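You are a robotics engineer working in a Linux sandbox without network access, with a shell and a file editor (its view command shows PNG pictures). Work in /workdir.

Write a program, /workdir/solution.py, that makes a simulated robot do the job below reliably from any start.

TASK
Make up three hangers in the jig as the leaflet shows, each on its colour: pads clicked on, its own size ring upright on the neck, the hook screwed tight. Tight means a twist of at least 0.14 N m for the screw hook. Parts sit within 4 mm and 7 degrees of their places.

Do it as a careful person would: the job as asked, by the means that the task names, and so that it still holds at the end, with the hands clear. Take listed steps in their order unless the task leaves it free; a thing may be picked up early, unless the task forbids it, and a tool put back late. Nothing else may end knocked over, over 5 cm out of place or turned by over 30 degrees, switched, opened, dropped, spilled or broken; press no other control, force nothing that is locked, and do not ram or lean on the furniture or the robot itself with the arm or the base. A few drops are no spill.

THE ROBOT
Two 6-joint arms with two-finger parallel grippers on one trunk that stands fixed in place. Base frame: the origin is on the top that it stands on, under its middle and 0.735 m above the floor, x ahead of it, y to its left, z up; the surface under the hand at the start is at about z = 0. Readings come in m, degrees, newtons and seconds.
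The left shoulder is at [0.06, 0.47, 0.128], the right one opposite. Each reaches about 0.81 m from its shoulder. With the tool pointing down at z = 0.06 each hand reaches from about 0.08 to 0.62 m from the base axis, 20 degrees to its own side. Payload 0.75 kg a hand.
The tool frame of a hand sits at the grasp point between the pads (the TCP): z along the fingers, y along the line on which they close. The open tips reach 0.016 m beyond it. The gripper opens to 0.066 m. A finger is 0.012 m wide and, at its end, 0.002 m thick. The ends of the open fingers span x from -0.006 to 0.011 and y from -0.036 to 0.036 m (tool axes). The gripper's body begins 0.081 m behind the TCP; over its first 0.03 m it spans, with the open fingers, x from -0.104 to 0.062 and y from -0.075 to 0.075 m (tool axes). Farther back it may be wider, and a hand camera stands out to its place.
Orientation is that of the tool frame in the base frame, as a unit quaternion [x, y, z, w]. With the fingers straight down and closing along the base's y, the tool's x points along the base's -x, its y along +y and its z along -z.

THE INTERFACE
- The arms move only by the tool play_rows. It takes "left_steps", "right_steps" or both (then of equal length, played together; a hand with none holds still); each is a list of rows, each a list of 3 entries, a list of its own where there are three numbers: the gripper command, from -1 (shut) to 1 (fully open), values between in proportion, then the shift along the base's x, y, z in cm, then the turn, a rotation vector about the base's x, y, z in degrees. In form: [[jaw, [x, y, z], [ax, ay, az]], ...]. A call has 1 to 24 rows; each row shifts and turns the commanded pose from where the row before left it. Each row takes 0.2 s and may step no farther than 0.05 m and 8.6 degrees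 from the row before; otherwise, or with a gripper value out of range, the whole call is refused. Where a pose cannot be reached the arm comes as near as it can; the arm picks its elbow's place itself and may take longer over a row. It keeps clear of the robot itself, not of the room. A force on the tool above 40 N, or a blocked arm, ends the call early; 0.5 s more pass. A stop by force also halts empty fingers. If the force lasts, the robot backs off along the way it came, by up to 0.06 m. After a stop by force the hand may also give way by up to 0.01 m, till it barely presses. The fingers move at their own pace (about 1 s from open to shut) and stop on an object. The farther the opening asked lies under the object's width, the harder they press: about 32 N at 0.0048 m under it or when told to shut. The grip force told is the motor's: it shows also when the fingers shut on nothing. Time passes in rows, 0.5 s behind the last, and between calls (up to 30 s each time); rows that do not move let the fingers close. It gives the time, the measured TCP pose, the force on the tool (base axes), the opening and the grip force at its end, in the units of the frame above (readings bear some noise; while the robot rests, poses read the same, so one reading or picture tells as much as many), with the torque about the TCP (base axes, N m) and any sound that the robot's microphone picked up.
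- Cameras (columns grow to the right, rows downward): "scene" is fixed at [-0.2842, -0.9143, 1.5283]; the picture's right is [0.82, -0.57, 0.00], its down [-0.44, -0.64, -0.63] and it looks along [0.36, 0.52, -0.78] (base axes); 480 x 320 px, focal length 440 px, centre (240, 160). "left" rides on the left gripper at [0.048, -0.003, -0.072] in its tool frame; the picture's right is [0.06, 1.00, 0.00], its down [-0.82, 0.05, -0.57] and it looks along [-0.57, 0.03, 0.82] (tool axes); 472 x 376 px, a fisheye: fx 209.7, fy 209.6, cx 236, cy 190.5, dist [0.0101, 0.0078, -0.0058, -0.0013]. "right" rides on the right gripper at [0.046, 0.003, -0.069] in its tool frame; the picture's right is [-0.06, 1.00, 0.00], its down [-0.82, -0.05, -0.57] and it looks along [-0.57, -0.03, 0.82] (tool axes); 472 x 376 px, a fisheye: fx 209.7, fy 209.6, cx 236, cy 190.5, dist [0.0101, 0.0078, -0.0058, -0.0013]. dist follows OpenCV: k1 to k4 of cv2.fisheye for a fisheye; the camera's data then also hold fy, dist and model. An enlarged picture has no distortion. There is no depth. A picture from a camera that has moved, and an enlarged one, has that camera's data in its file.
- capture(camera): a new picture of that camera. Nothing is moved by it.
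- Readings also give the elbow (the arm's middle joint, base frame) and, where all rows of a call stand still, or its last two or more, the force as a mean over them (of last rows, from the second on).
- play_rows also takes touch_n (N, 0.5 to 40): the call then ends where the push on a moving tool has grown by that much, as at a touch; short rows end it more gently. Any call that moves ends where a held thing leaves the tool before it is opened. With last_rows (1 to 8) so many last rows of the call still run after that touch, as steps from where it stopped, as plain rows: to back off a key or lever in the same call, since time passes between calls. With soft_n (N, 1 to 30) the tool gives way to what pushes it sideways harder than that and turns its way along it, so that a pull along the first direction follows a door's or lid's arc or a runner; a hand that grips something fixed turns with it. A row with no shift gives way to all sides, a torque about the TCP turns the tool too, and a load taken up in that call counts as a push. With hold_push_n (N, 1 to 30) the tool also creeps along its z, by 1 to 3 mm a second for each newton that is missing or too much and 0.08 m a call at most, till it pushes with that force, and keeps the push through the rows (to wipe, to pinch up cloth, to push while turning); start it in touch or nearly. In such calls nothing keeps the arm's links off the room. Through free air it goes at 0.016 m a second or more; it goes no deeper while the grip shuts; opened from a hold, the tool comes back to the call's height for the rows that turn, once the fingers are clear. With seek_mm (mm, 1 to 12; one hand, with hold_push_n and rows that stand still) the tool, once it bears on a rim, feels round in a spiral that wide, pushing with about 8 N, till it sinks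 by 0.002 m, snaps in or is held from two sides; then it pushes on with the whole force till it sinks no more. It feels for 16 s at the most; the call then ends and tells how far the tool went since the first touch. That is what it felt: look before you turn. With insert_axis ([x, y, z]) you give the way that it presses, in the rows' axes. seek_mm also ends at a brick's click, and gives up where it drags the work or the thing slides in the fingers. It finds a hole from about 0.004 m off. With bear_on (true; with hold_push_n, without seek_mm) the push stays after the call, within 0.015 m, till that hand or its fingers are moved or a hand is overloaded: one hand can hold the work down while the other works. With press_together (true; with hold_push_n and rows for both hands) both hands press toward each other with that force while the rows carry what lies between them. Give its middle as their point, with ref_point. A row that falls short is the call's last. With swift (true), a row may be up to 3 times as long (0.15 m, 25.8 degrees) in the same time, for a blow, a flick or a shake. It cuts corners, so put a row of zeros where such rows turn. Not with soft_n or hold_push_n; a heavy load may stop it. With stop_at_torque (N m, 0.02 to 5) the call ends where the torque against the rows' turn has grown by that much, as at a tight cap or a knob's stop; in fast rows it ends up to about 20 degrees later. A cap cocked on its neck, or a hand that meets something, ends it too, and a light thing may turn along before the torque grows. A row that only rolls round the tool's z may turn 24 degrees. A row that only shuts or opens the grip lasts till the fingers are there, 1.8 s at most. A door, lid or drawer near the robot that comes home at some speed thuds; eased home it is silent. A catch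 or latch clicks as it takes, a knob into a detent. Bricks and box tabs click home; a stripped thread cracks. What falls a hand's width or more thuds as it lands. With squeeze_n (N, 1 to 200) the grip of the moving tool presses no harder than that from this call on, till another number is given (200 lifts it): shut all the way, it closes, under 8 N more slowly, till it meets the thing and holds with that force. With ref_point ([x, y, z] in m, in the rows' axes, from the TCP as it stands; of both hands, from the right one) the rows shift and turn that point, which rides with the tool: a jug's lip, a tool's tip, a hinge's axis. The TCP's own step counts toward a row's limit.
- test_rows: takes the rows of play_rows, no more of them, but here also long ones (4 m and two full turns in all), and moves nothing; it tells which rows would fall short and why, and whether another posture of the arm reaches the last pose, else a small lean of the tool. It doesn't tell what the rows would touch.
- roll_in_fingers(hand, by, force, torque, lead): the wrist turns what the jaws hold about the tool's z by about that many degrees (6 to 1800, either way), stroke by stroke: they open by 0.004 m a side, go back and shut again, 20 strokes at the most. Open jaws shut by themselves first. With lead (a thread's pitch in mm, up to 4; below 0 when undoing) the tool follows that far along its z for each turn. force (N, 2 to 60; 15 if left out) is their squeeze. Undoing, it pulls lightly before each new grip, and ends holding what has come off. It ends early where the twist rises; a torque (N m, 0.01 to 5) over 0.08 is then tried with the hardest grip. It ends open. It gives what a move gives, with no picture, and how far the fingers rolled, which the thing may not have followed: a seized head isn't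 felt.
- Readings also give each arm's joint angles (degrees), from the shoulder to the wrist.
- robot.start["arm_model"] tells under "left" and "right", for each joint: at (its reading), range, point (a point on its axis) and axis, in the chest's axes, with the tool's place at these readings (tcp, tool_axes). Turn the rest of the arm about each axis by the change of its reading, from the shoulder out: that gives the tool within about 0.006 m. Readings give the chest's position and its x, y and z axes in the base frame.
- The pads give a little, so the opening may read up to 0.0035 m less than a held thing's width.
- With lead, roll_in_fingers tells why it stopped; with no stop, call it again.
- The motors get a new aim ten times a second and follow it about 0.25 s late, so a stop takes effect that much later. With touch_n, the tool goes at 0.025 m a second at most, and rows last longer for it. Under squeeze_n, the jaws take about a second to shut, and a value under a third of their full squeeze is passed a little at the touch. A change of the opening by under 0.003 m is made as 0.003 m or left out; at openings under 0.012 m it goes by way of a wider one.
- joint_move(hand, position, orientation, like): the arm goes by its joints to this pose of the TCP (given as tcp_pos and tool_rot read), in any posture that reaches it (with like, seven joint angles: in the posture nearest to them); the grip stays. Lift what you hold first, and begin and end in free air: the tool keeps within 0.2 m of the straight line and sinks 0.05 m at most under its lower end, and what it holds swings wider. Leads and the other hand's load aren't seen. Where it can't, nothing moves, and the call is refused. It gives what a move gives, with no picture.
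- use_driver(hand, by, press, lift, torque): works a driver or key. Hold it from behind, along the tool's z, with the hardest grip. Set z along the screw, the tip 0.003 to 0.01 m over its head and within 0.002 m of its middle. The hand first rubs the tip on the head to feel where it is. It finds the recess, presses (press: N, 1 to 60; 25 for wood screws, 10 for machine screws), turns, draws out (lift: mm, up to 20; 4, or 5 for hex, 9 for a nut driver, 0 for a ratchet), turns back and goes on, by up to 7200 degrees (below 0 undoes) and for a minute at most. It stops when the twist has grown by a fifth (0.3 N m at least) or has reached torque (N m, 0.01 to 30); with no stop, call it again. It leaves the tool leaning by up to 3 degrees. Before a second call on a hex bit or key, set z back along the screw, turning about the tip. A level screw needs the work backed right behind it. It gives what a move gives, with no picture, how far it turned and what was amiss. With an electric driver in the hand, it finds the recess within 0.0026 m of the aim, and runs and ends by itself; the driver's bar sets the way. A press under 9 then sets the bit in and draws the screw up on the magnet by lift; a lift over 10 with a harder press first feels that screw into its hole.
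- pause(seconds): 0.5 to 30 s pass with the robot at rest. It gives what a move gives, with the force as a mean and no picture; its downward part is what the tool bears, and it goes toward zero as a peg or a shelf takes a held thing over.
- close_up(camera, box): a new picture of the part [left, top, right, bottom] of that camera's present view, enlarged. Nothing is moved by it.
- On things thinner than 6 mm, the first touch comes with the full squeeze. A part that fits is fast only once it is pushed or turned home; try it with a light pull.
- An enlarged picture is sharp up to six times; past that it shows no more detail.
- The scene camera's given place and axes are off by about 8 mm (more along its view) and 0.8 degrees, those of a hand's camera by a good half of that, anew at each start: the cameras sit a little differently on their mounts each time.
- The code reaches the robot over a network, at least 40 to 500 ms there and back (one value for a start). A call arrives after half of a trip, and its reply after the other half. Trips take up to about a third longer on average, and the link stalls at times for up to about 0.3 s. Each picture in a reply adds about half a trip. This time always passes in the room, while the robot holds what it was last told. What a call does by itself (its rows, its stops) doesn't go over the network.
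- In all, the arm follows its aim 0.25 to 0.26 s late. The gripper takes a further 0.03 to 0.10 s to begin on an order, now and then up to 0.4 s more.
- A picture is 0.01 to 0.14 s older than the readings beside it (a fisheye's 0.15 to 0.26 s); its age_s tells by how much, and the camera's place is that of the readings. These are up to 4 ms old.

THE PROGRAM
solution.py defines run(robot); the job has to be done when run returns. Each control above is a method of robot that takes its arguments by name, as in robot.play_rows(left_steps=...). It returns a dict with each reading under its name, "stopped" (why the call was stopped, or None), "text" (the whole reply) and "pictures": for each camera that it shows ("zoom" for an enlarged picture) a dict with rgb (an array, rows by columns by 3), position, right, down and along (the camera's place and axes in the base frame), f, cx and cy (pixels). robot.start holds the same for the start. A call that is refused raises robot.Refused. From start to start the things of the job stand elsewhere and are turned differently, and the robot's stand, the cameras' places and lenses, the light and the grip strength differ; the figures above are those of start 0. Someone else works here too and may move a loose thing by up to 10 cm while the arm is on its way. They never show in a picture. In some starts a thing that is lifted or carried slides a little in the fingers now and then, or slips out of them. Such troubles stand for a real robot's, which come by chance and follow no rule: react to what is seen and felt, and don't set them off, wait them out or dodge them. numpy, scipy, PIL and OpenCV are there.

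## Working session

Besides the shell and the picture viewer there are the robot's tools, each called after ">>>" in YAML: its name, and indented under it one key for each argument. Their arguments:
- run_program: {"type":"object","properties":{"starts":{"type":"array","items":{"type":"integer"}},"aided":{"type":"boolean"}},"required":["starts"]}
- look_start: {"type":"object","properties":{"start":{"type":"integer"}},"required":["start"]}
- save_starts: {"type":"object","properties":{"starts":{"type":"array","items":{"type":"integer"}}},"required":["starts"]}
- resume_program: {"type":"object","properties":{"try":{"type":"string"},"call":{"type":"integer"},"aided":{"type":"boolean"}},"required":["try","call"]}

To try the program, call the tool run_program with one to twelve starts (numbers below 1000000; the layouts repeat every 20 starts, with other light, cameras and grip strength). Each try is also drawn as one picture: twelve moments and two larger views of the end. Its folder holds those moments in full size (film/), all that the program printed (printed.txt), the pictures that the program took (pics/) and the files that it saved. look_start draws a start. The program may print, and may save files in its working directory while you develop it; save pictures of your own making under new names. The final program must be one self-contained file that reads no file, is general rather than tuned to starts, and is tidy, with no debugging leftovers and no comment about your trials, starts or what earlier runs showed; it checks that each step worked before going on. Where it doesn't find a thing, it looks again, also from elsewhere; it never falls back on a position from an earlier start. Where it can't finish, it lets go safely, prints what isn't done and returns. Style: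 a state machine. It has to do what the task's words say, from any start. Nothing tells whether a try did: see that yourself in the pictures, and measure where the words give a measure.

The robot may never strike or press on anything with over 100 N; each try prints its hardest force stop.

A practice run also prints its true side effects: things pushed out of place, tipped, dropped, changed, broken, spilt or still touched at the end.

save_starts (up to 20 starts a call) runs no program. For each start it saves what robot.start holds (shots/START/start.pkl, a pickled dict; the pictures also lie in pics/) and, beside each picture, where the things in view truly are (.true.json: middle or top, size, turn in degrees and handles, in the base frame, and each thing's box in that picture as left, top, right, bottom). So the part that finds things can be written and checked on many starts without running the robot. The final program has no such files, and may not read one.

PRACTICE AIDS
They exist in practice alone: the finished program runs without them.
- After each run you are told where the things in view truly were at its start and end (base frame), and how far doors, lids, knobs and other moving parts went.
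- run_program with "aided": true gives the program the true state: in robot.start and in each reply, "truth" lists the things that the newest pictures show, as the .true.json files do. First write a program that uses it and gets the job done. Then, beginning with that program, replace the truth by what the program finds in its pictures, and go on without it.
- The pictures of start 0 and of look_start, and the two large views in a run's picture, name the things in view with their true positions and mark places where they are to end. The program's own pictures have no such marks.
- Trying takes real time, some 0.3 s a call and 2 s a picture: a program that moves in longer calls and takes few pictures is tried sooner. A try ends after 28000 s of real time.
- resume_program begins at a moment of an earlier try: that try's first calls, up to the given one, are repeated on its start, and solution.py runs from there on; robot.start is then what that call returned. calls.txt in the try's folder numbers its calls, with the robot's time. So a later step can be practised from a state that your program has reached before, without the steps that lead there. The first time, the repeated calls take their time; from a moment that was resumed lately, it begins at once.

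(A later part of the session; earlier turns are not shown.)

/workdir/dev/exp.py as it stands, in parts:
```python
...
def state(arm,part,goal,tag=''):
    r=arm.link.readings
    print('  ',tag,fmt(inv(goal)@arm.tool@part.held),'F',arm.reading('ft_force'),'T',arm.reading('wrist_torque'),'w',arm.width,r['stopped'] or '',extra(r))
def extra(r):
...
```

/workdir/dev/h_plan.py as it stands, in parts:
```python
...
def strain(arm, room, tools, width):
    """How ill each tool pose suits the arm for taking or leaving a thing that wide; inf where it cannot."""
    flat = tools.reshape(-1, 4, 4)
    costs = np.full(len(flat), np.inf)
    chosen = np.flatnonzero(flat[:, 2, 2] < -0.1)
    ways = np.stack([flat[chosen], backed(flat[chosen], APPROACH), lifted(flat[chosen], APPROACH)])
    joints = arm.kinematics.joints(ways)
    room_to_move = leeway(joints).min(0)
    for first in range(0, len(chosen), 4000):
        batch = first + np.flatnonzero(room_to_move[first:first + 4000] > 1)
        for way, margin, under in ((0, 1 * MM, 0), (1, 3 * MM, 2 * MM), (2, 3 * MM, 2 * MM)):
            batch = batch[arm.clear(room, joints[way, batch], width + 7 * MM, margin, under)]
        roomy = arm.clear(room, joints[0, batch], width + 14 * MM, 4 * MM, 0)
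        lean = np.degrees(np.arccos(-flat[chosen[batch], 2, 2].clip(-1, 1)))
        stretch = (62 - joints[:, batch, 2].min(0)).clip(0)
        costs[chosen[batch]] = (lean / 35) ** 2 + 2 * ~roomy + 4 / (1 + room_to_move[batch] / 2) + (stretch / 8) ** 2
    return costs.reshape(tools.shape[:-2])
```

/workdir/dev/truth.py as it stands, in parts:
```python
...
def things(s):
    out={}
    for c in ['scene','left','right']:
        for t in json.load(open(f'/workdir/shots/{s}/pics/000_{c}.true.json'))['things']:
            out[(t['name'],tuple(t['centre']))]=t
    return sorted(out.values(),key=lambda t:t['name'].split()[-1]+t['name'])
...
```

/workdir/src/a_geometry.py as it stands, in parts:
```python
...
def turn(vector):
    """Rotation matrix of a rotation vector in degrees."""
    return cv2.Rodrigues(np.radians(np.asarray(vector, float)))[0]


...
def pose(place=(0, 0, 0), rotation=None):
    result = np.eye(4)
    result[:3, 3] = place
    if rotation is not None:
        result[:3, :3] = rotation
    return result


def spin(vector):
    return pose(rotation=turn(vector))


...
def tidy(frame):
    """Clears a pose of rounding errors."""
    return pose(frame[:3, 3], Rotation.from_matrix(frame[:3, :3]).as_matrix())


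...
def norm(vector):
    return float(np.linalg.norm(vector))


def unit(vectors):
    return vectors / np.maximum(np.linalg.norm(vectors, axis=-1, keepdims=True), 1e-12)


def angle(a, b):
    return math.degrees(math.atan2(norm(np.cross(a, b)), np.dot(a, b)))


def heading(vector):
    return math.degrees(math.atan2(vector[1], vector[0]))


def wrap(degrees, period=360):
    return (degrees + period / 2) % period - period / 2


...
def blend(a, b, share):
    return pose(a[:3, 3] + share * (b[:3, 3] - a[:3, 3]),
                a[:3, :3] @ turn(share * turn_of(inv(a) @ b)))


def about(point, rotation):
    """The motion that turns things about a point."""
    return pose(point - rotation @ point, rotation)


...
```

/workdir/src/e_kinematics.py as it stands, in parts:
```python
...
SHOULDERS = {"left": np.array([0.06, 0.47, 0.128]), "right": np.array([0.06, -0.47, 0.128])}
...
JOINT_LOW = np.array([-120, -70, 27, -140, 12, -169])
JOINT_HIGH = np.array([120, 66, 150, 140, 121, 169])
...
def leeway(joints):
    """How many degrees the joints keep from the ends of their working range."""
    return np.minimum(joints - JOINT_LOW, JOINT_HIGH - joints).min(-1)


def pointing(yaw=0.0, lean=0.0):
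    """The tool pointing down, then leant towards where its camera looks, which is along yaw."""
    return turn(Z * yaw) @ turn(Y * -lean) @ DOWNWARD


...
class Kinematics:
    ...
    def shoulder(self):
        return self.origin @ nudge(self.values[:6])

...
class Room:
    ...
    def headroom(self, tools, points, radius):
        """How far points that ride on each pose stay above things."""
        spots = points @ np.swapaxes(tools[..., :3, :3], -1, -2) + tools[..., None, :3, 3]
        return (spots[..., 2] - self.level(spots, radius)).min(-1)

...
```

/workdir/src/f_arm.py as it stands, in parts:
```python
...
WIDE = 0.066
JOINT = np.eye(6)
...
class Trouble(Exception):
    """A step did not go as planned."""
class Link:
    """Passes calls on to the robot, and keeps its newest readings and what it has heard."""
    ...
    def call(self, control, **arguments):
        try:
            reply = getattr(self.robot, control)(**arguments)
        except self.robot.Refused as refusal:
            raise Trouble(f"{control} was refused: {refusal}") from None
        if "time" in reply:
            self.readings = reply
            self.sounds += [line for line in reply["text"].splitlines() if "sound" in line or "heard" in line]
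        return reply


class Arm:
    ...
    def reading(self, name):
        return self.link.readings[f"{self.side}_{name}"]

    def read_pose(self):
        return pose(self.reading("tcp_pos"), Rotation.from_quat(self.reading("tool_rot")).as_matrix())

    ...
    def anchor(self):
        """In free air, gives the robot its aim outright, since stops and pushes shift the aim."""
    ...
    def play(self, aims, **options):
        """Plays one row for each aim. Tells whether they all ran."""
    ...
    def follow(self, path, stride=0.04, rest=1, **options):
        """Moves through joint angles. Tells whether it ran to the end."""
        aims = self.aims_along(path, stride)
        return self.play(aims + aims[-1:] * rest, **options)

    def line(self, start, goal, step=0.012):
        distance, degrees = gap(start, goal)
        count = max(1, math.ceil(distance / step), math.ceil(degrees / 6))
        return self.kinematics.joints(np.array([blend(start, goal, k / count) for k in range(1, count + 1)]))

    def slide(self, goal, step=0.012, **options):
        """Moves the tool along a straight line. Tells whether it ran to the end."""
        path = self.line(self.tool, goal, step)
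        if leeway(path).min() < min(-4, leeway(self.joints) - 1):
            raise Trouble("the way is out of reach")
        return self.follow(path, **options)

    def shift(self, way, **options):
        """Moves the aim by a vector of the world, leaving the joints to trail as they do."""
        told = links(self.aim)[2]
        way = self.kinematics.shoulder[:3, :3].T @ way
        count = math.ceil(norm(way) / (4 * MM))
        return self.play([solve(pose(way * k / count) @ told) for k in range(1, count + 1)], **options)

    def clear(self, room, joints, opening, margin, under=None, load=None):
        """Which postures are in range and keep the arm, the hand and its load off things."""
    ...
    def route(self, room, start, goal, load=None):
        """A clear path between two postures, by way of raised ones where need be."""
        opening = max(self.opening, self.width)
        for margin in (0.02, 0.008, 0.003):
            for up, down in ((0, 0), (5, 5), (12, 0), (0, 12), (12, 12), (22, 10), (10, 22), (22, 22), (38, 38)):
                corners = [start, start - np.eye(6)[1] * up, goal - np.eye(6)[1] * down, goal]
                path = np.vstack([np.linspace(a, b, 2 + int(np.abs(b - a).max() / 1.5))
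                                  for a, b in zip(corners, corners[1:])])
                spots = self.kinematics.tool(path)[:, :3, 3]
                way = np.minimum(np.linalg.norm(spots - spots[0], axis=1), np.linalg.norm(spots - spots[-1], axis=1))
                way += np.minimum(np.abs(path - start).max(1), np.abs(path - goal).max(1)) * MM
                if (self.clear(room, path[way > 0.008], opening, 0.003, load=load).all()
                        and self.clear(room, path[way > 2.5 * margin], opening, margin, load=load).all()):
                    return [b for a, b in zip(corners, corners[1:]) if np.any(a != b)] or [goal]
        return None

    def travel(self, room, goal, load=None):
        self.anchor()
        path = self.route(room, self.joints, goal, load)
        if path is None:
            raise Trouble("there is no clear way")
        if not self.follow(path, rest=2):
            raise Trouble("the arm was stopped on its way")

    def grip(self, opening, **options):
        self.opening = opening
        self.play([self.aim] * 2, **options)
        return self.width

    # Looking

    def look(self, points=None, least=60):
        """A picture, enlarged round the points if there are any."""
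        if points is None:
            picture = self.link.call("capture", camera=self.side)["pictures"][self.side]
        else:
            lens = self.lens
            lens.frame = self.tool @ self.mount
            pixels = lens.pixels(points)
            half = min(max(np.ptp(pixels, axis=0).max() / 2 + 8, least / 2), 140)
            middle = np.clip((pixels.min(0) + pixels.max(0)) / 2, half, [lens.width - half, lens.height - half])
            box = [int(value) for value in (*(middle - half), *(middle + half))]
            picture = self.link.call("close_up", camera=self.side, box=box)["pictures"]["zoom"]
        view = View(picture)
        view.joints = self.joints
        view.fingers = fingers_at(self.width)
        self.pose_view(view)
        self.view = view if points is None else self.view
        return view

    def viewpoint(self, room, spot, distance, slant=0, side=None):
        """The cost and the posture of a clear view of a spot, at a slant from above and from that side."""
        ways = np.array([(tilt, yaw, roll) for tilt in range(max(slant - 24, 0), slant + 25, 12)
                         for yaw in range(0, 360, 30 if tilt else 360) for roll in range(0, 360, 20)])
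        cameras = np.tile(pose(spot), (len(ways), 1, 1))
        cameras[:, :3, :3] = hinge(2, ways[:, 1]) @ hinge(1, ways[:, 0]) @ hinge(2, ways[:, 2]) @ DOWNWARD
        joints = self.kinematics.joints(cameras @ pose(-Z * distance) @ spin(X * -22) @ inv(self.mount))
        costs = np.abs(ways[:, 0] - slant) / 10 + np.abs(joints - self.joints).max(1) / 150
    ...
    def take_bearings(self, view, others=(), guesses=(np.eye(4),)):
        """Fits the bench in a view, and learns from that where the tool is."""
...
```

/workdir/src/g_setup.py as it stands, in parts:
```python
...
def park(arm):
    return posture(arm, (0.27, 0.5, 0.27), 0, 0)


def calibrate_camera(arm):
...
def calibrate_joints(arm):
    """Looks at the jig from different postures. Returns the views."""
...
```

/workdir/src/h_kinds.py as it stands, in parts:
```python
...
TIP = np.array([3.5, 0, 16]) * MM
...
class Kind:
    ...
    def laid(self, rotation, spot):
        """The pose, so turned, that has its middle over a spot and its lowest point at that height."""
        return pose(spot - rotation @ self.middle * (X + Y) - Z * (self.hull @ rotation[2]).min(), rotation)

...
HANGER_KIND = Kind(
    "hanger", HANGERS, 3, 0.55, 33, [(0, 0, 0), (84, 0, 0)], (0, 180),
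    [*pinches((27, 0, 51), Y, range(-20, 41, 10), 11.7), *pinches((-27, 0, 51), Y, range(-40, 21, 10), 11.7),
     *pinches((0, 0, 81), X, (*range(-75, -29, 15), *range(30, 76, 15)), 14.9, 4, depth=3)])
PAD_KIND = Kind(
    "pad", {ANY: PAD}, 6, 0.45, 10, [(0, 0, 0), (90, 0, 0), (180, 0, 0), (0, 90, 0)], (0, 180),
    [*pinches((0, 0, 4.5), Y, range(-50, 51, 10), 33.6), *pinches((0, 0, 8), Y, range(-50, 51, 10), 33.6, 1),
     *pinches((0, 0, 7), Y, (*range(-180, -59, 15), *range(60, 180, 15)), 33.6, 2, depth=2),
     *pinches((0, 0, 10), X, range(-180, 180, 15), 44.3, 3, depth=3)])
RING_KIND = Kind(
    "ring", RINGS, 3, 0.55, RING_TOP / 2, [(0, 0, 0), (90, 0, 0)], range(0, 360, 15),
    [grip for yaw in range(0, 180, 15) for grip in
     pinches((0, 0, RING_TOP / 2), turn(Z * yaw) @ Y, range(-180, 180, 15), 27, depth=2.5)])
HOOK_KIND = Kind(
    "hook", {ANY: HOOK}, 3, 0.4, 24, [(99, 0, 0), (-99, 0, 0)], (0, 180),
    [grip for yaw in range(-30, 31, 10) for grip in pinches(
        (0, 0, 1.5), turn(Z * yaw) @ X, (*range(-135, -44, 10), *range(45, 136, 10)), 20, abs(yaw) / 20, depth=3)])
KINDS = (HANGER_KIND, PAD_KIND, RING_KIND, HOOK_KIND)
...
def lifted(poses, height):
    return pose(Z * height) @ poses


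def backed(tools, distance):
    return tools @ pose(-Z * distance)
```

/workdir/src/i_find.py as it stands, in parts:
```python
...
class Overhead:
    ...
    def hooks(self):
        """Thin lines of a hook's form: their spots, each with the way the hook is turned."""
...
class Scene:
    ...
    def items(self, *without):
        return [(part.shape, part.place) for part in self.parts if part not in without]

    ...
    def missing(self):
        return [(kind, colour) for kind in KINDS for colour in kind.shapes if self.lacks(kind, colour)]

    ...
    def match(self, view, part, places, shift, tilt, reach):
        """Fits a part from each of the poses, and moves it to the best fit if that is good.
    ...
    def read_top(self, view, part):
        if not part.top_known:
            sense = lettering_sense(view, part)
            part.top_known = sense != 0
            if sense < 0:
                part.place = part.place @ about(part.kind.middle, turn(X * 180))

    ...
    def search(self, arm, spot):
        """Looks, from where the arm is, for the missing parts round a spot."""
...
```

```bash
cd /workdir/src; cat > j_plan.py <<'E'
from i_find import *  # DEV


# ---------------------------------------------------------------------------------------------
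# Choosing an arm and a grip, and a place to set a part down where one grip will not do
# ---------------------------------------------------------------------------------------------

APPROACH = 0.035
REGRIP = 4.0
REST_SPOTS = np.array([(-222, 0), (-222, -90), (-222, 90), (-60, -230), (40, -250), (-90, -330), (0, 240), (10, -350),
                       (-222, -200), (0, 330), (-225, 200), (-235, -300)]) * MM


def strain(arm, room, tools, width):
    """How ill each tool pose suits the arm for taking or leaving a thing that wide; inf where it cannot."""
    flat = tools.reshape(-1, 4, 4)
    costs = np.full(len(flat), np.inf)
    chosen = np.flatnonzero(flat[:, 2, 2] < -0.1)
    ways = np.stack([flat[chosen], backed(flat[chosen], APPROACH), lifted(flat[chosen], APPROACH)])
    joints = arm.kinematics.joints(ways)
    slack = leeway(joints).min(0)
    for first in range(0, len(chosen), 2000):
        batch = first + np.flatnonzero(slack[first:first + 2000] > 1)
        for way, margin, under in ((0, 1 * MM, 0), (1, 3 * MM, 2 * MM), (2, 3 * MM, 2 * MM)):
            batch = batch[arm.clear(room, joints[way, batch], width + 7 * MM, margin, under)]
        roomy = arm.clear(room, joints[0, batch], width + 14 * MM, 4 * MM, 0)
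        lean = np.degrees(np.arccos(-flat[chosen[batch], 2, 2].clip(-1, 1)))
        stretch = (62 - joints[:, batch, 2].min(0)).clip(0)
        costs[chosen[batch]] = (lean / 35) ** 2 + 2 * ~roomy + 4 / (1 + slack[batch] / 2) + (stretch / 8) ** 2
    return costs.reshape(tools.shape[:-2])


def grip_costs(arms, room, kind, places):
    """The strain for each place of a part, each arm and each grip."""
    costs = np.empty((len(places), len(arms), len(kind.grips)))
    for (n, arm), width in itertools.product(enumerate(arms), np.unique(kind.widths)):
        chosen = kind.widths == width
        costs[:, n, chosen] = strain(arm, room, places[:, None] @ kind.grips[chosen], width)
    return costs


def rest_places(room, ground, kind, spots=5):
    """Poses in which a part can be left on free and level spots."""
    places = []
    for spot in REST_SPOTS:
        level = float(ground.level(spot))
        free = []
        for rest in kind.rests[:2]:
            span = 360 // len(kind.twins) if rest[2, 2] > 0.99 else 360
            for yaw in range(0, span, 30):
                place = kind.laid(turn(Z * yaw) @ rest[:3, :3], np.append(spot, level))
                points = put(place, kind.points)
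                if room.level(points, 0.02).max() < level + MM and ground.level(points).min() > level - MM:
                    free.append(place)
        places += [free] * bool(free)
    return np.reshape(sum(places[:spots], []), (-1, 4, 4))


class Move:
    """One part taken with one grip, to be left at a goal: its seat if final, else a place to rest."""

    def __init__(self, cost, part, arm, grip, goal, final):
        self.cost, self.part, self.arm, self.goal, self.final = cost, part, arm, goal, final
        self.grip, self.width = part.kind.grips[grip], part.kind.widths[grip]


def plan_move(arms, scene, parts, goals, extras):
    """The best next move to bring one of the parts to one of the goals, each of which has an extra cost.

    Without goals, the part is only to be got out of the way. None if there is no move.
    """
    kind, room = parts[0].kind, scene.room(*parts)
    takes = np.array([grip_costs(arms, scene.room(part), kind, part.place[None])[0] for part in parts]) + kind.costs

    def with_twins(costs):
        return np.min([costs[..., alike] for alike in kind.alike], 0)

    def best(places, leaves, final):
        if not len(places):
            return Move(np.inf, parts[0], None, 0, None, final)
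        totals = takes[:, None] + leaves
        part, place, arm, grip = np.unravel_index(np.argmin(totals), totals.shape)
        return Move(totals.min(), parts[part], arms[arm], grip, places[place], final)

    leaves = with_twins(grip_costs(arms, room, kind, goals)) + np.reshape(extras, (-1, 1, 1))
    move = best(goals, leaves, True)
    if move.cost > takes.min() + REGRIP + 2 + leaves.min(initial=np.inf) or not np.isfinite(move.cost):
        rests = rest_places(scene.room(), scene.ground, kind)
        retakes = grip_costs(arms, room, kind, rests)
        stops = values = with_twins(retakes)
        onward = leaves.min(0, initial=np.inf)
        for _ in range(3 * bool(len(goals))):
            values = stops + (retakes + kind.costs + onward).min((1, 2), keepdims=True) + REGRIP
            onward = np.minimum(onward, values.min(0, initial=np.inf))
        move = min(move, best(rests, values, False), key=lambda option: option.cost)
    return move if np.isfinite(move.cost) else None


def crown(arm, room, hook):
    """The cost and the tool pose for turning a hook: the slot between the fingers over the top of its loop."""
    top = put(hook.place, Z * (LOOP_AT + LOOP_RADIUS) * MM)
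    outward = unit((top - arm.kinematics.shoulder[:3, 3]) * (X + Y))
    for lean in range(0, 41, 2):
        along = turn(np.cross(outward, Z) * lean) @ -Z
        closing = unit(np.cross(along, hook.place[:3, 0]))
        tools = np.array([pose(top - along * 6 * MM, np.column_stack([np.cross(y, along), y, along]))
                          for y in (closing, -closing)])
        joints = arm.kinematics.joints(tools)
        first = np.argmin(np.where(joints[:, 5] < JOINT_LOW[5], np.inf, joints[:, 5]))
        stroke = np.linspace(joints[first], joints[first] * (1 - JOINT[5]) + JOINT[5] * JOINT_HIGH[5], 12)
        raised = arm.kinematics.joints(lifted(tools[first], APPROACH))
        if joints[first, 2] > 62 and leeway(raised) > -1 and arm.clear(room, stroke, 0.025, 2 * MM).all():
            return lean, tools[first]
    return np.inf, None
E
cat > k_job.py <<'E'
from j_plan import *  # DEV


# ---------------------------------------------------------------------------------------------
# The job
# ---------------------------------------------------------------------------------------------

NAMES = {YELLOW: "yellow", RED: "red", BLUE: "blue"}
THREAD_DEPTH, THREAD_PITCH = 6 * MM, 1 * MM
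TWIST = 0.32
SURVEY_SPOTS = [(0, 330), (0, 200), (-110, -60), (110, -60), (110, -220), (-110, -220), (-110, -380), (110, -380),
                (-170, 90), (120, 90), (-130, 440), (110, 440), (-230, -150), (-200, 260)]
DITHER = np.array([(0, 0), (0, 0), (1, 0), (-0.5, 0.9), (-0.5, -0.9), (0, 0), (-1, 0), (0.5, 0.9), (0.5, -0.9)]) * MM

# Heights over a seat, in mm: where the way in starts, where it aims, and under which the part has entered.
ENTRIES = {"hanger": (18, -2.5, 5), "pad": (15, -1, 6), "ring": (24, 8.5, 12.5), "hook": (26, 3.5, 9.6)}


class Seat:
    """Where one part belongs. holder is the seat of the hanger that carries it."""

    def __init__(self, name, kind, colour, offset, holder=None):
        self.name, self.kind, self.colour, self.offset = name, kind, colour, offset
        self.holder = holder or self
        self.part = None
        self.done = False
        self.setbacks = 0

    @property
    def place(self):
        return self.offset if self.holder is self else self.holder.part.place @ self.offset

    def misfit(self, place):
        """How far, and by how many degrees, a part at that pose is off the seat."""
        if self.kind in (RING_KIND, HOOK_KIND):
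            return norm((place - self.place)[:3, 3]), angle(place[:3, 2], self.place[:3, 2])
        return min((gap(self.place @ twin, place) for twin in self.kind.twins), key=lambda off: off[1])


def make_seats():
    seats = []
    for colour, k in PATCHES.items():
        name = f"{NAMES[colour]} hanger"
        hanger = Seat(name, HANGER_KIND, colour, pose(np.array([k * PITCH, 0, PLATE_TOP]) * MM, turn(Z * 90)))
        seats += [hanger, Seat(f"ring of the {name}", RING_KIND, colour, pose(Z * COLLAR_TOP * MM), hanger),
                  Seat(f"hook of the {name}", HOOK_KIND, ANY, pose(Z * NECK_TOP * MM), hanger)]
        seats += [Seat(f"a pad of the {name}", PAD_KIND, ANY,
                       pose(np.array([end * PEG_AT, 0, ARM_TOP - CHANNEL_TOP]) * MM), hanger) for end in (-1, 1)]
    return seats


class Job:
    """The state machine. Each state is a method that returns the next one, or raises Trouble."""

    def __init__(self, robot):
        self.link = Link(robot)
        self.arms = [Arm(self.link, side) for side in SHOULDERS]
        self.seats = make_seats()
        self.scene = self.arm = self.seat = self.move = self.held = self.lost_at = None
        self.troubles = self.inspections = 0

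    def run(self, state):
        while state:
            try:
                state = state()
            except Trouble as trouble:
                print(f"{state.__name__}: {trouble}")
                self.troubles += 1
                if self.seat:
                    self.seat.setbacks += 1
                state = None if state == self.finish else self.recover if self.troubles < 40 else self.finish
        for seat in self.seats:
            if not seat.done:
                print(f"Not done: {seat.name}")

    # Things that several states do

    def room(self, *without):
        """What is in the way, with an allowance for parts that are yet to be found."""
        room = self.scene.room(*without)
        if any(kind is HANGER_KIND for kind, _ in self.scene.missing()):
            room.heights = np.maximum(room.heights, 0.11)
        return room

    def use(self, arm):
        """Parks the arm that is at work, if it is the other one."""
        if self.arm not in (arm, None):
            self.arm.travel(self.room(), park(self.arm))
        self.arm = arm

    def watch(self, spot, distance, slant=0, side=None):
        """Brings the handier camera to bear on a spot. Tells whether either could be."""
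        room = self.room()
        options = [(*arm.viewpoint(room, spot, distance, slant, side), arm) for arm in self.arms]
        cost, joints, arm = min(options, key=lambda option: option[0] + (option[2] is not self.arm))
        if np.isfinite(cost):
            self.use(arm)
            arm.travel(room, joints)
            arm.grip(WIDE)
        return np.isfinite(cost)

    def overview(self):
        view = self.arm.look()
        self.arm.take_bearings(view, self.scene.items())
        return view

    def close_view(self, part):
        return self.arm.look(None if part.kind is HANGER_KIND else put(part.place, part.kind.hull))

    def forget(self, part):
        self.scene.parts.remove(part)
        self.lost_at = part.centre
        for seat in self.seats:
            if seat.part is part:
                seat.part, seat.done = None, False

    def loose(self):
        return [part for part in self.scene.parts if not any(seat.part is part for seat in self.seats)]

    def riders(self, holder):
        return [seat.part for seat in self.seats if seat.holder is holder is not seat and seat.part]

    def place_hanger(self, holder, place):
        motion = place @ inv(holder.part.place)
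        for part in [holder.part, *self.riders(holder)]:
            part.place = tidy(motion @ part.place)

    def follow_hanger(self, holder, view):
        """Fits a hanger within the play that it has in the jig. Tells whether the view shows it there."""
        hanger = holder.part
        upright = min(holder.place @ hanger.kind.twins, key=lambda place: gap(place, hanger.place)[1])
        fit = Fit([view], [(hanger.shape, np.eye(4))], upright, np.array([0.8 * MM, 0.5 * MM, 0.1 * MM, 5, 0.05, 0.2]),
                  (14, 7, 4, 3), self.scene.items(hanger))
        if fit.share > 0.55 and fit.count > 30:
            self.place_hanger(holder, fit.pivot)
            return True
        return False

    def feel_grip(self):
        if abs(self.arm.width - self.move.width) > 4.5 * MM:
            raise Trouble(f"the {self.move.part.kind.name} is not in the fingers")

    def look_in_hand(self):
        """Notes how the part sits in the fingers."""
        part = self.move.part
        self.feel_grip()
        part.place = self.arm.tool @ self.held
        view = self.close_view(part)
        if not self.scene.match(view, part, [part.place], 2 * MM, 4, 3 * MM).good:
            axis = view.tool[:3, 1]
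            slid = [about(put(view.tool, TIP), turn(axis * tilt)) @ part.place for tilt in range(-30, 31, 10)]
            self.scene.match(view, part, slid, 4 * MM, 8, 6 * MM)
        self.held = inv(view.tool) @ part.place

    def let_go(self):
        arm = self.arm
        arm.grip(min(arm.width + 0.012, WIDE))
        self.held = None
        arm.slide(backed(arm.tool, APPROACH))

    # States: getting to know the place

    def calibrate(self):
        for arm in self.arms:
            calibrate_camera(arm)
        for arm in self.arms:
            calibrate_joints(arm)
            arm.follow([park(arm)])
        self.scene = Scene(self.arms)
        return self.survey

    def survey(self):
        """Looks over the table, again and again from other places, till no part is missing."""
        spots = [np.array([x, y, BOARD_TOP]) * MM for x, y in SURVEY_SPOTS]
        if self.lost_at is not None:
            spots = sorted([self.lost_at * (X + Y) + Z * BOARD_TOP * MM, *spots],
                           key=lambda spot: norm(spot - self.lost_at))
        for distance, slant, offset in ((0.28, 0, (0, 0, 0)), (0.24, 24, (0.04, 0.07, 0)), (0.3, 30, (-0.04, -0.06, 0))):
            for spot in spots:
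                if not self.scene.missing():
                    return self.choose
                if self.watch(spot + offset, distance, slant):
                    self.scene.search(self.arm, spot + offset)
        return self.choose

    def read_ring(self):
        """Reads the lettering of a ring, which tells its top from its bottom."""
        ring = self.move.part
        standing = abs(ring.place[2, 2]) > 0.6
        for side in (None, 0, 120, 240, 60, 180, 300):
            if self.watch(ring.centre, 0.18, 48 if standing else 0 if side is None else 24, side):
                self.overview()
                view = self.close_view(ring)
                if not self.scene.match(view, ring, [ring.place], 3 * MM, 8, 5 * MM).good:
                    self.forget(ring)
                    return self.survey
                self.scene.read_top(view, ring)
                if ring.top_known:
                    return self.choose
        ring.top_known = True
        return self.choose

    def choose(self):
        """Takes the next step of the leaflet: hangers, then pads, then rings, then hooks."""
        seats = [seat for seat in self.seats
                 if not seat.done and seat.setbacks < 8 and (seat.holder is seat or seat.holder.part)]
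        if not seats:
            return self.inspect
        self.seat = seat = min(seats, key=lambda seat: (KINDS.index(seat.kind), -round(seat.place[1, 3], 1),
                                                        -seat.place[0, 3]))
        if seat.part:
            return self.check
        parts = [part for part in self.loose() if part.kind is seat.kind and part.colour == seat.colour]
        if not parts:
            seat.setbacks += 3
            return self.survey
        goals, extras = seat.place[None], [0]
        if seat.kind is HOOK_KIND:
            yaws = range(0, 180, 15)
            goals = np.array([lifted(seat.place, THREAD_DEPTH) @ spin(Z * yaw) for yaw in yaws])
            extras = [4 * bool(yaw) for yaw in yaws]
        self.move = plan_move(self.arms, self.scene, parts, goals, extras) or self.clearing(parts)
        seat.setbacks += 0.5
        return self.approach if self.move.part.top_known else self.read_ring

    def clearing(self, parts):
        """A move that takes a loose part away from those that cannot be got at."""
        for other in self.loose():
            if other not in parts and min(norm(other.centre - part.centre) for part in parts) < 0.09:
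                move = plan_move(self.arms, self.scene, [other], np.zeros((0, 4, 4)), [])
                if move:
                    return move
        self.forget(parts[0])
        raise Trouble(f"there is no way to fetch the {self.seat.name}")

    # States: fetching a part

    def approach(self):
        move, part, arm = self.move, self.move.part, self.move.arm
        self.use(arm)
        arm.opening = min(move.width + 0.014, WIDE)
        arm.travel(self.room(), arm.kinematics.joints(backed(part.place @ move.grip, APPROACH + 5 * MM)))
        expected, view = part.place, self.overview()
        view = view if part.kind is HANGER_KIND else self.close_view(part)
        if not self.scene.match(view, part, [part.place], 3 * MM, 6, 5 * MM).good:
            self.forget(part)
            return self.survey
        tool = lifted(part.place @ move.grip, 1.5 * MM)
        if gap(expected, part.place)[0] > 8 * MM or np.isinf(strain(arm, self.scene.room(part), tool, move.width)):
            return self.choose
        return self.grasp

    def grasp(self):
        move, part, arm = self.move, self.move.part, self.arm
        tool = part.place @ move.grip
        if not (arm.slide(backed(tool, 0.012)) and arm.slide(tool, 0.004)):
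            raise Trouble("the fingers ran into something")
        arm.pinch()
        self.feel_grip()
        self.held = inv(arm.tool) @ part.place
        arm.slide(lifted(arm.tool, APPROACH))
        self.look_in_hand()
        return self.carry

    def carry(self):
        """Brings the part over its goal, and looks at both."""
        move, part, arm = self.move, self.move.part, self.arm
        room = self.scene.room(part)
        goals = move.goal @ part.kind.twins
        costs = strain(arm, room, lifted(goals, 3 * MM) @ inv(self.held), move.width)
        if np.isinf(costs.min()):
            raise Trouble("the grip does not suit the goal")
        move.goal = goals[np.argmin(costs)]
        arm.travel(room, arm.kinematics.joints(lifted(move.goal, 0.03) @ inv(self.held)),
                   put(self.held, part.kind.points))
        return self.insert if move.final else self.put_down

    def put_down(self):
        part, arm = self.move.part, self.arm
        self.look_in_hand()
        tool = self.move.goal @ inv(self.held)
        arm.slide(lifted(tool, 0.012))
        arm.slide(lifted(tool, -1 * MM), 0.004)
        self.feel_grip()
        part.place = self.move.goal
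        self.let_go()
        return self.choose

    # States: fitting it

    def sight_seat(self):
        """Looks at the seat and at the part in the hand. Returns the tool pose that joins them."""
        seat, part = self.seat, self.move.part
        part.place = self.arm.tool @ self.held
        view = self.overview()
        self.look_in_hand()
        if seat.holder is not seat:
            self.follow_hanger(seat.holder, view)
        yaw = heading((inv(seat.place) @ self.move.goal)[:3, 0])
        return seat.place @ spin(Z * yaw) @ inv(self.held)

    def insert(self):
        """Dips the part towards its seat, each time a little elsewhere, till it enters."""
        seat, part, arm = self.seat, self.move.part, self.arm
        start, aim, entered = np.multiply(ENTRIES[part.kind.name], MM)
        for attempt in range(36):
            if attempt % 6 == 0:
                home = self.sight_seat()
                axis = seat.place[:3, 2]
            offset = np.append(DITHER[attempt % len(DITHER)], 0) * (1 + attempt // 18)
            arm.slide(pose(offset + axis * start) @ home)
            arm.slide(pose(offset + axis * aim) @ home, 0.004)
            self.feel_grip()
            if (put(arm.tool, self.held[:3, 3]) - seat.place[:3, 3]) @ axis < entered:
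                break
            arm.slide(pose(axis * (start + 8 * MM)) @ home)
            arm.anchor()
        else:
            raise Trouble(f"the {part.kind.name} does not enter")
        self.link.sounds.clear()
        if part.kind is RING_KIND:
            arm.slide(pose(axis * 1.5 * MM) @ home, 0.004)
        elif part.kind is PAD_KIND:
            arm.shift(-axis * 5 * MM)
            arm.play([arm.neutral])
        part.place = home @ self.held
        if part.kind is HOOK_KIND:
            part.place = pose(axis * THREAD_DEPTH) @ part.place
        seat.part, seat.fast = part, part.kind in (HANGER_KIND, RING_KIND) or self.link.heard("snap")
        self.let_go()
        return self.check

    def sight_part(self):
        """Finds the part on its seat, from where the arm is or else from other places."""
        seat, part = self.seat, self.seat.part
        for side in (None, 180, 120, 240, 0):
            if side is not None and not self.watch(part.centre, 0.22, 48 if part.kind is HOOK_KIND else 24, side):
                continue
            view = self.overview()
            if part.kind is HANGER_KIND:
                if self.follow_hanger(seat, view):
                    return True
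                continue
            self.follow_hanger(seat.holder, view)
            view = self.close_view(part)
            if self.scene.match(view, part, [part.place], 2 * MM, (2, 2, 8), 4 * MM).good:
                return True
        return False

    def check(self):
        """Sees how the part sits, and what is left to do about it."""
        seat, part = self.seat, self.seat.part
        if not self.sight_part() or seat.misfit(part.place)[0] > 10 * MM:
            self.forget(part)
            raise Trouble(f"the {seat.name} is not where it was put")
        if angle(seat.holder.part.place[:3, 2], Z) > 2.5 and seat.setbacks < 6:
            return self.straighten
        if not seat.fast:
            return self.press if part.kind is PAD_KIND else self.screw
        distance, degrees = seat.misfit(part.place)
        if distance > 3.5 * MM or degrees > 6.5:
            seat.fast = part.kind is HANGER_KIND
            if part.kind is RING_KIND:
                seat.part = None
            raise Trouble(f"the {seat.name} is off by {distance / MM:.1f} mm and {degrees:.0f} degrees")
        seat.done = True
        return self.choose

    def press(self):
        """Presses a pad home with the shut fingertips."""
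        seat, pad = self.seat, self.seat.part
        room = self.room()
        top = put(seat.place, Z * (PAD_TOP + 5) * MM)
        tools = np.array([pose(top, pointing(yaw, lean)) @ pose(-TIP)
                          for yaw in range(0, 360, 15) for lean in (0, 8, 16, 24)])
        tools = lifted(tools, 4 * MM)
        costs = np.array([strain(arm, room, tools, 0) + (arm is not self.arm) for arm in self.arms])
        costs += np.array([np.abs(arm.kinematics.joints(tools) - arm.joints).max(1) / 300 for arm in self.arms])
        if np.isinf(costs.min()):
            raise Trouble("the pad is out of reach")
        arm, tool = np.unravel_index(np.argmin(costs), costs.shape)
        arm, tool = self.arms[arm], tools[tool]
        self.use(arm)
        arm.travel(room, arm.kinematics.joints(lifted(tool, 0.025)))
        arm.grip(0.003)
        arm.slide(tool, 0.006)
        self.link.sounds.clear()
        idle = arm.reading("ft_force")[2]
        for _ in range(20):
            if not arm.shift(-Z * 6 * MM) or self.link.heard("snap") or arm.reading("ft_force")[2] - idle > 36:
                break
        seat.fast = self.link.heard("snap")
        arm.slide(lifted(tool, 0.035))
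        arm.aim_known = False
        if not seat.fast:
            raise Trouble("the pad did not click")
        arm.grip(0.045)
        pad.place = min(seat.place @ pad.kind.twins, key=lambda place: gap(place, pad.place)[1])
        return self.check

    def screw(self):
        """Turns a hook by its loop, half a turn at a time, till the twist has risen."""
        seat, hook = self.seat, self.seat.part
        room = self.scene.room(hook)
        arm = min(self.arms, key=lambda arm: crown(arm, room, hook)[0] + 8 * (arm is not self.arm))
        self.use(arm)
        arm.opening = 0.025
        yaw, height = heading((inv(seat.place) @ hook.place)[:3, 0]), put(inv(seat.place), hook.place[:3, 3])[2]
        for stroke in range(17):
            hook.place = seat.place @ pose(Z * max(height, 0), turn(Z * yaw))
            if seat.fast:
                self.watch(hook.centre, 0.22, 48, heading(hook.place[:3, 1] * -np.sign(hook.place[0, 1])))
                return self.check
            tool = crown(arm, room, hook)[1]
            if tool is None:
                raise Trouble("the hook is out of reach")
            if stroke == 0:
                arm.travel(self.room(), arm.kinematics.joints(lifted(tool, 0.03)))
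                self.follow_hanger(seat.holder, self.overview())
            arm.follow([arm.kinematics.joints(lifted(tool, 0.025))])
            arm.slide(tool, 0.006)
            arm.grip(0.005)
            before = arm.joints[5]
            seat.fast = arm.twist(min(188, JOINT_HIGH[5] - before), TWIST)
            turned = arm.joints[5] - before - 8
            across = heading(inv(seat.place)[:3, :3] @ arm.tool[:3, 1]) + 90 + 5
            turned -= wrap(across - (yaw - turned), 180)
            yaw, height = yaw - turned, height - THREAD_PITCH * turned / 360
            arm.grip(0.025)
            arm.slide(lifted(arm.tool, 0.025))
            arm.anchor()
        raise Trouble("the hook does not get tight")

    def straighten(self):
        """Takes a hanger that leans in the jig by its arch, and sets it upright."""
        holder = self.seat.holder
        hanger, kind = holder.part, HANGER_KIND
        self.seat.setbacks += 1
        upright = min(holder.place @ kind.twins, key=lambda place: gap(place, hanger.place)[1])
        costs = grip_costs(self.arms, self.scene.room(hanger), kind, np.array([upright, hanger.place])).sum(0)
        costs = costs + 10 * kind.costs + [[arm is not self.arm] for arm in self.arms]
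        if np.isinf(costs.min()):
            raise Trouble("the hanger cannot be got at")
        arm, grip = np.unravel_index(np.argmin(costs), costs.shape)
        arm, grip = self.arms[arm], kind.grips[grip]
        self.use(arm)
        arm.opening = 0.03
        arm.travel(self.room(), arm.kinematics.joints(backed(hanger.place @ grip, APPROACH)))
        self.follow_hanger(holder, self.overview())
        arm.slide(blend(hanger.place, upright, 0.5) @ grip, 0.006)
        arm.slide(upright @ grip, 0.002)
        arm.pinch()
        arm.slide(lifted(upright @ grip, -2 * MM), 0.002)
        self.place_hanger(holder, upright)
        self.let_go()
        return self.check

    # States: mishaps, and the end

    def recover(self):
        """Frees the hand. What it holds is set down; what it has lost is looked for."""
        if self.scene is None:
            return self.calibrate if self.troubles < 3 else self.finish
        arm = self.arm
        if arm is None:
            return self.choose
        if self.held is not None and abs(arm.width - self.move.width) < 4.5 * MM:
            return self.unload
        if self.held is not None:
            self.move.part.place = arm.tool @ self.held
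            self.forget(self.move.part)
            self.held = None
        arm.grip(min(max(arm.opening, arm.width + 0.012), WIDE))
        arm.withdraw(self.room())
        return self.survey if self.scene.missing() and self.lost_at is not None else self.choose

    def unload(self):
        """Finds the part in the hand a place to rest; failing that, lowers it where it is."""
        move, part, arm = self.move, self.move.part, self.arm
        room = self.scene.room(part)
        arm.withdraw(room)
        rests = rest_places(room, self.scene.ground, part.kind, len(REST_SPOTS))
        costs = strain(arm, room, lifted(rests[:, None] @ part.kind.twins, 3 * MM) @ inv(self.held), move.width)
        if np.isfinite(costs).any() and move.unloadings < 2:
            move.unloadings += 1
            move.goal, move.final = rests[np.argmin(costs.min(1))], False
            return self.carry
        self.lay_down()
        self.forget(part)
        return self.survey

    def lay_down(self):
        arm, part = self.arm, self.move.part
        drop = self.scene.room(part).headroom(arm.tool, put(self.held, part.kind.points), 0)
        arm.follow(arm.line(arm.tool, lifted(arm.tool, -float(drop))), touch_n=12)
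        part.place = arm.tool @ self.held
        self.let_go()

    def inspect(self):
        """Makes sure that no hanger has been left leaning."""
        self.inspections += 1
        holders = [seat for seat in self.seats if seat.holder is seat and seat.done]
        for holder in holders * (self.inspections < 4):
            if self.watch(put(holder.place, Z * 0.03), 0.3) and self.follow_hanger(holder, self.overview()):
                holder.done = angle(holder.part.place[:3, 2], Z) < 3
        return self.finish if all(holder.done for holder in holders) else self.choose

    def finish(self):
        if self.held is not None:
            self.lay_down()
        if self.arm:
            self.arm.withdraw(self.room())
            self.use(None)


def run(robot):
    job = Job(robot)
    job.run(job.calibrate)
E
python3 - <<'E'
s=open('j_plan.py').read()
s=s.replace('''        self.grip, self.width = part.kind.grips[grip], part.kind.widths[grip]
''','''        self.grip, self.width = part.kind.grips[grip], part.kind.widths[grip]
        self.unloadings = 0
''')
open('j_plan.py','w').write(s)
s=open('k_job.py').read()
s=s.replace('''        self.done = False
        self.setbacks''','''        self.fast = self.done = False
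        self.setbacks''')
open('k_job.py','w').write(s)
s=open('f_arm.py').read()
s=s.replace('''            self.sounds += [line for line in reply["text"].splitlines() if "sound" in line or "heard" in line]
        return reply
''','''            self.sounds += [line for line in reply["text"].splitlines() if line.startswith("heard")]
        return reply

    def heard(self, sound):
        return any(sound in line for line in self.sounds)
''')
s=s.replace('''        return self.width

    # Looking
''','''        return self.width

    def pinch(self):
        """Shuts the fingers on a thing, and keeps them centred at full squeeze."""
        self.grip(max(self.grip(0) - 5.2 * MM, 0))

    def twist(self, degrees, torque):
        """Rolls the tool clockwise by up to so many degrees. Tells whether it met that torque."""
        def bearing():
            return -np.dot(self.reading("wrist_torque"), self.read_pose()[:3, 2])

        end = self.joints[5] + degrees
        count = math.ceil(degrees / 20)
        if self.play([self.aim + JOINT[5] * degrees * (k + 1) / count for k in range(count)], stop_at_torque=0.15):
            return False
        while self.joints[5] < min(end + 40, JOINT_HIGH[5] + 2) and bearing() < torque:
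            if not self.play([self.aim + JOINT[5] * 4]):
                break
        met = bearing() >= torque
        self.play([self.aim - JOINT[5] * 6])
        return met

    def withdraw(self, room):
        """Draws the hand back and up, if it is among things."""
        if not self.clear(room, self.joints, max(self.opening, self.width), 0.02):
            self.follow(self.line(self.tool, pose(Z * 0.02) @ self.tool @ pose(-Z * 0.02)))
        self.aim_known = False

    # Looking
''')
s=s.replace("for margin in (0.02, 0.008, 0.003):","for margin in (0.035, 0.02, 0.008, 0.003):")
open('f_arm.py','w').write(s)
E
cd ../dev; grep -n "torque" /workdir/runs/02[3-5]*/solution.py | cut -c1-250 | head; for r in 023 024 025; do grep -h "" /workdir/runs/${r}_*/printed.txt | tail -12 | cut -c1-170; done
```

```text
/workdir/runs/024_start15/solution.py:24:        print('   ',A.joints[5].round(1),(A.aim-A.joints).round(2),A.reading('ft_force'),A.reading('wrist_torque'),A.width,A.reading('finger_force'),extra(link.readings))
/workdir/runs/025_start15/solution.py:14:        print('   ',(A.joints[5]-q0).round(1),(A.aim-A.joints)[5].round(2),A.reading('ft_force'),A.reading('wrist_torque'),A.width,A.reading('finger_force'),extra(link.readings))
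mid q3 68 slide [ 0.7 -0.1  1.7] 7 aimed [-0.3 -0.1  0.3] dip   [-0.4  0.6 -3.3]
mid q3 69 slide [-0.5  0.5  0.6] 3 aimed [ 0.2 -0.3  0.8] shift [ 0.9  0.9 -4.6]
mid q3 69 slide [-1.2 -0.2 -0.7] 5 aimed [0.1 0.1 0.4] dip   [-0.5 -0.5 -4.9]
mid q3 70 slide [-1.1 -0.3  1.4] 9 aimed [-0.4  0.2 -0.5] shift [ 2.   0.5 -2.8]
near q3 86 slide [-0.3 -0.7  0.6] 9 aimed [-0.1  0.4 -0.7] dip   [ 0.2 -1.2 -3.6]
near q3 86 slide [-0.2  1.2  1.4] 7 aimed [-0.4  0.1  0.9] shift [ 1.6  0.6 -4. ]
near q3 85 slide [-0.2 -1.2  1.5] 9 aimed [-0.1  0.2  0.3] dip   [-0.6 -0.7 -4.3]
near q3 86 slide [-0.3  0.4  1. ] 5 aimed [ 0.4 -0.1  0.9] shift [ 1.1  0.4 -3.8]
near q3 85 slide [0.6 0.2 1.6] 7 aimed [0.2 0.3 0.4] dip   [-1.  -0.8 -3.3]
near q3 85 slide [ 0.1 -0.9  1.9] 9 aimed [-0.4 -0.4 -0.2] shift [ 1.9  0.7 -2. ]
near q3 84 slide [ 1.5 -1.1  2.8] 9 aimed [-0.1 -0.7  0.7] dip   [ 1.4  0.6 -5.3]
near q3 85 slide [-1.3  1.1  2.1] 9 aimed [-0.4  0.4  0.7] shift [ 2.6  1.2 -2.2]
    99.8 [ 0.01 -1.15 -0.01 -0.07 -0.56  0.48] [-2.7, 6.0, -0.2] [-0.22, 0.0, 0.05] 0.0044 2.8 []
stroke 7 [ 0.65 -1.32  1.29] [ 0.65 -1.32  1.29]
    99.5 [ 0.09 -1.16  0.13 -0.13 -0.6   0.78] [-1.4, 3.8, 0.3] [-0.09, -0.03, 0.03] 0.0044 2.5 []
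stroke 8 [-0.79 -1.45 -1.1 ] [ 0.32  0.18 -0.03]
    99.3 [ 0.02 -1.09 -0.21  0.02 -0.49  0.69] [-2.7, 4.2, 0.4] [-0.17, -0.01, 0.01] 0.0048 3.4 []
stroke 9 [ 0.41 -0.55  3.75] [-0.54 -1.39 -4.18]
    99.8 [ 0.01 -1.13 -0.03  0.01 -0.6   0.78] [-1.0, 0.2, -0.6] [0.08, 0.08, 0.01] 0.0042 2.6 []
after9 share 0.74 [-79.6  -1.4 120.2] [-0.9 -0.3 21.7] yaw 21.7
stroke 10 [-0.17 -2.28 -0.03] [-0.02 -1.82  1.85]
    99.3 [ 0.07 -1.13  0.02 -0.2  -0.72  0.8 ] [-0.8, 0.7, -0.2] [0.07, 0.08, 0.0] 0.0048 2.7 []
after10 share 0.74 [-79.4  -1.6 119.6] [   0.1   -1.  -160.3] yaw -160.4
checkpoint turned call 279
    169.7 0.0 [0.7, -0.9, -0.7] [0.04, -0.05, 0.02] 0.0048 3.2 ['stopped in row 4 (left hand): the held thing left the tool; the commanded pose is now the measured one']
    178.7 1.02 [0.1, -1.7, 1.4] [0.04, 0.1, 0.1] 0.0055 7.7 []
k3 share 0.75 [-80.5  -0.4 122.5] [ 1.7 -0.9 25.1] yaw 25.1
    187.7 2.03 [-2.4, 4.6, -3.7] [-0.2, 0.04, 0.24] 0.007 14.2 []
    197.6 2.09 [-2.8, 2.5, -2.8] [-0.11, 0.07, 0.3] 0.0079 17.2 []
    205.6 4.11 [1.2, -4.0, 4.0] [0.13, 0.28, 0.55] 0.0099 26.6 []
k6 share 0.76 [-80.1  -0.6 122.9] [ 2.5 -0.2 17. ] yaw 17.0
    214.5 5.23 [-1.0, 1.1, -1.9] [-0.18, 0.14, 0.76] 0.0125 27.0 []
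    222.9 6.8 [-1.3, -0.9, -0.4] [-0.18, 0.34, 1.01] 0.0161 27.1 []
    233.5 6.21 [1.4, -5.0, 4.4] [0.0, 0.28, 0.9] 0.0207 26.9 []
k9 share 0.65 [-77.4  -0.9 123.4] [ 3.1  1.5 13.2] yaw 13.2
checkpoint tight call 298
```

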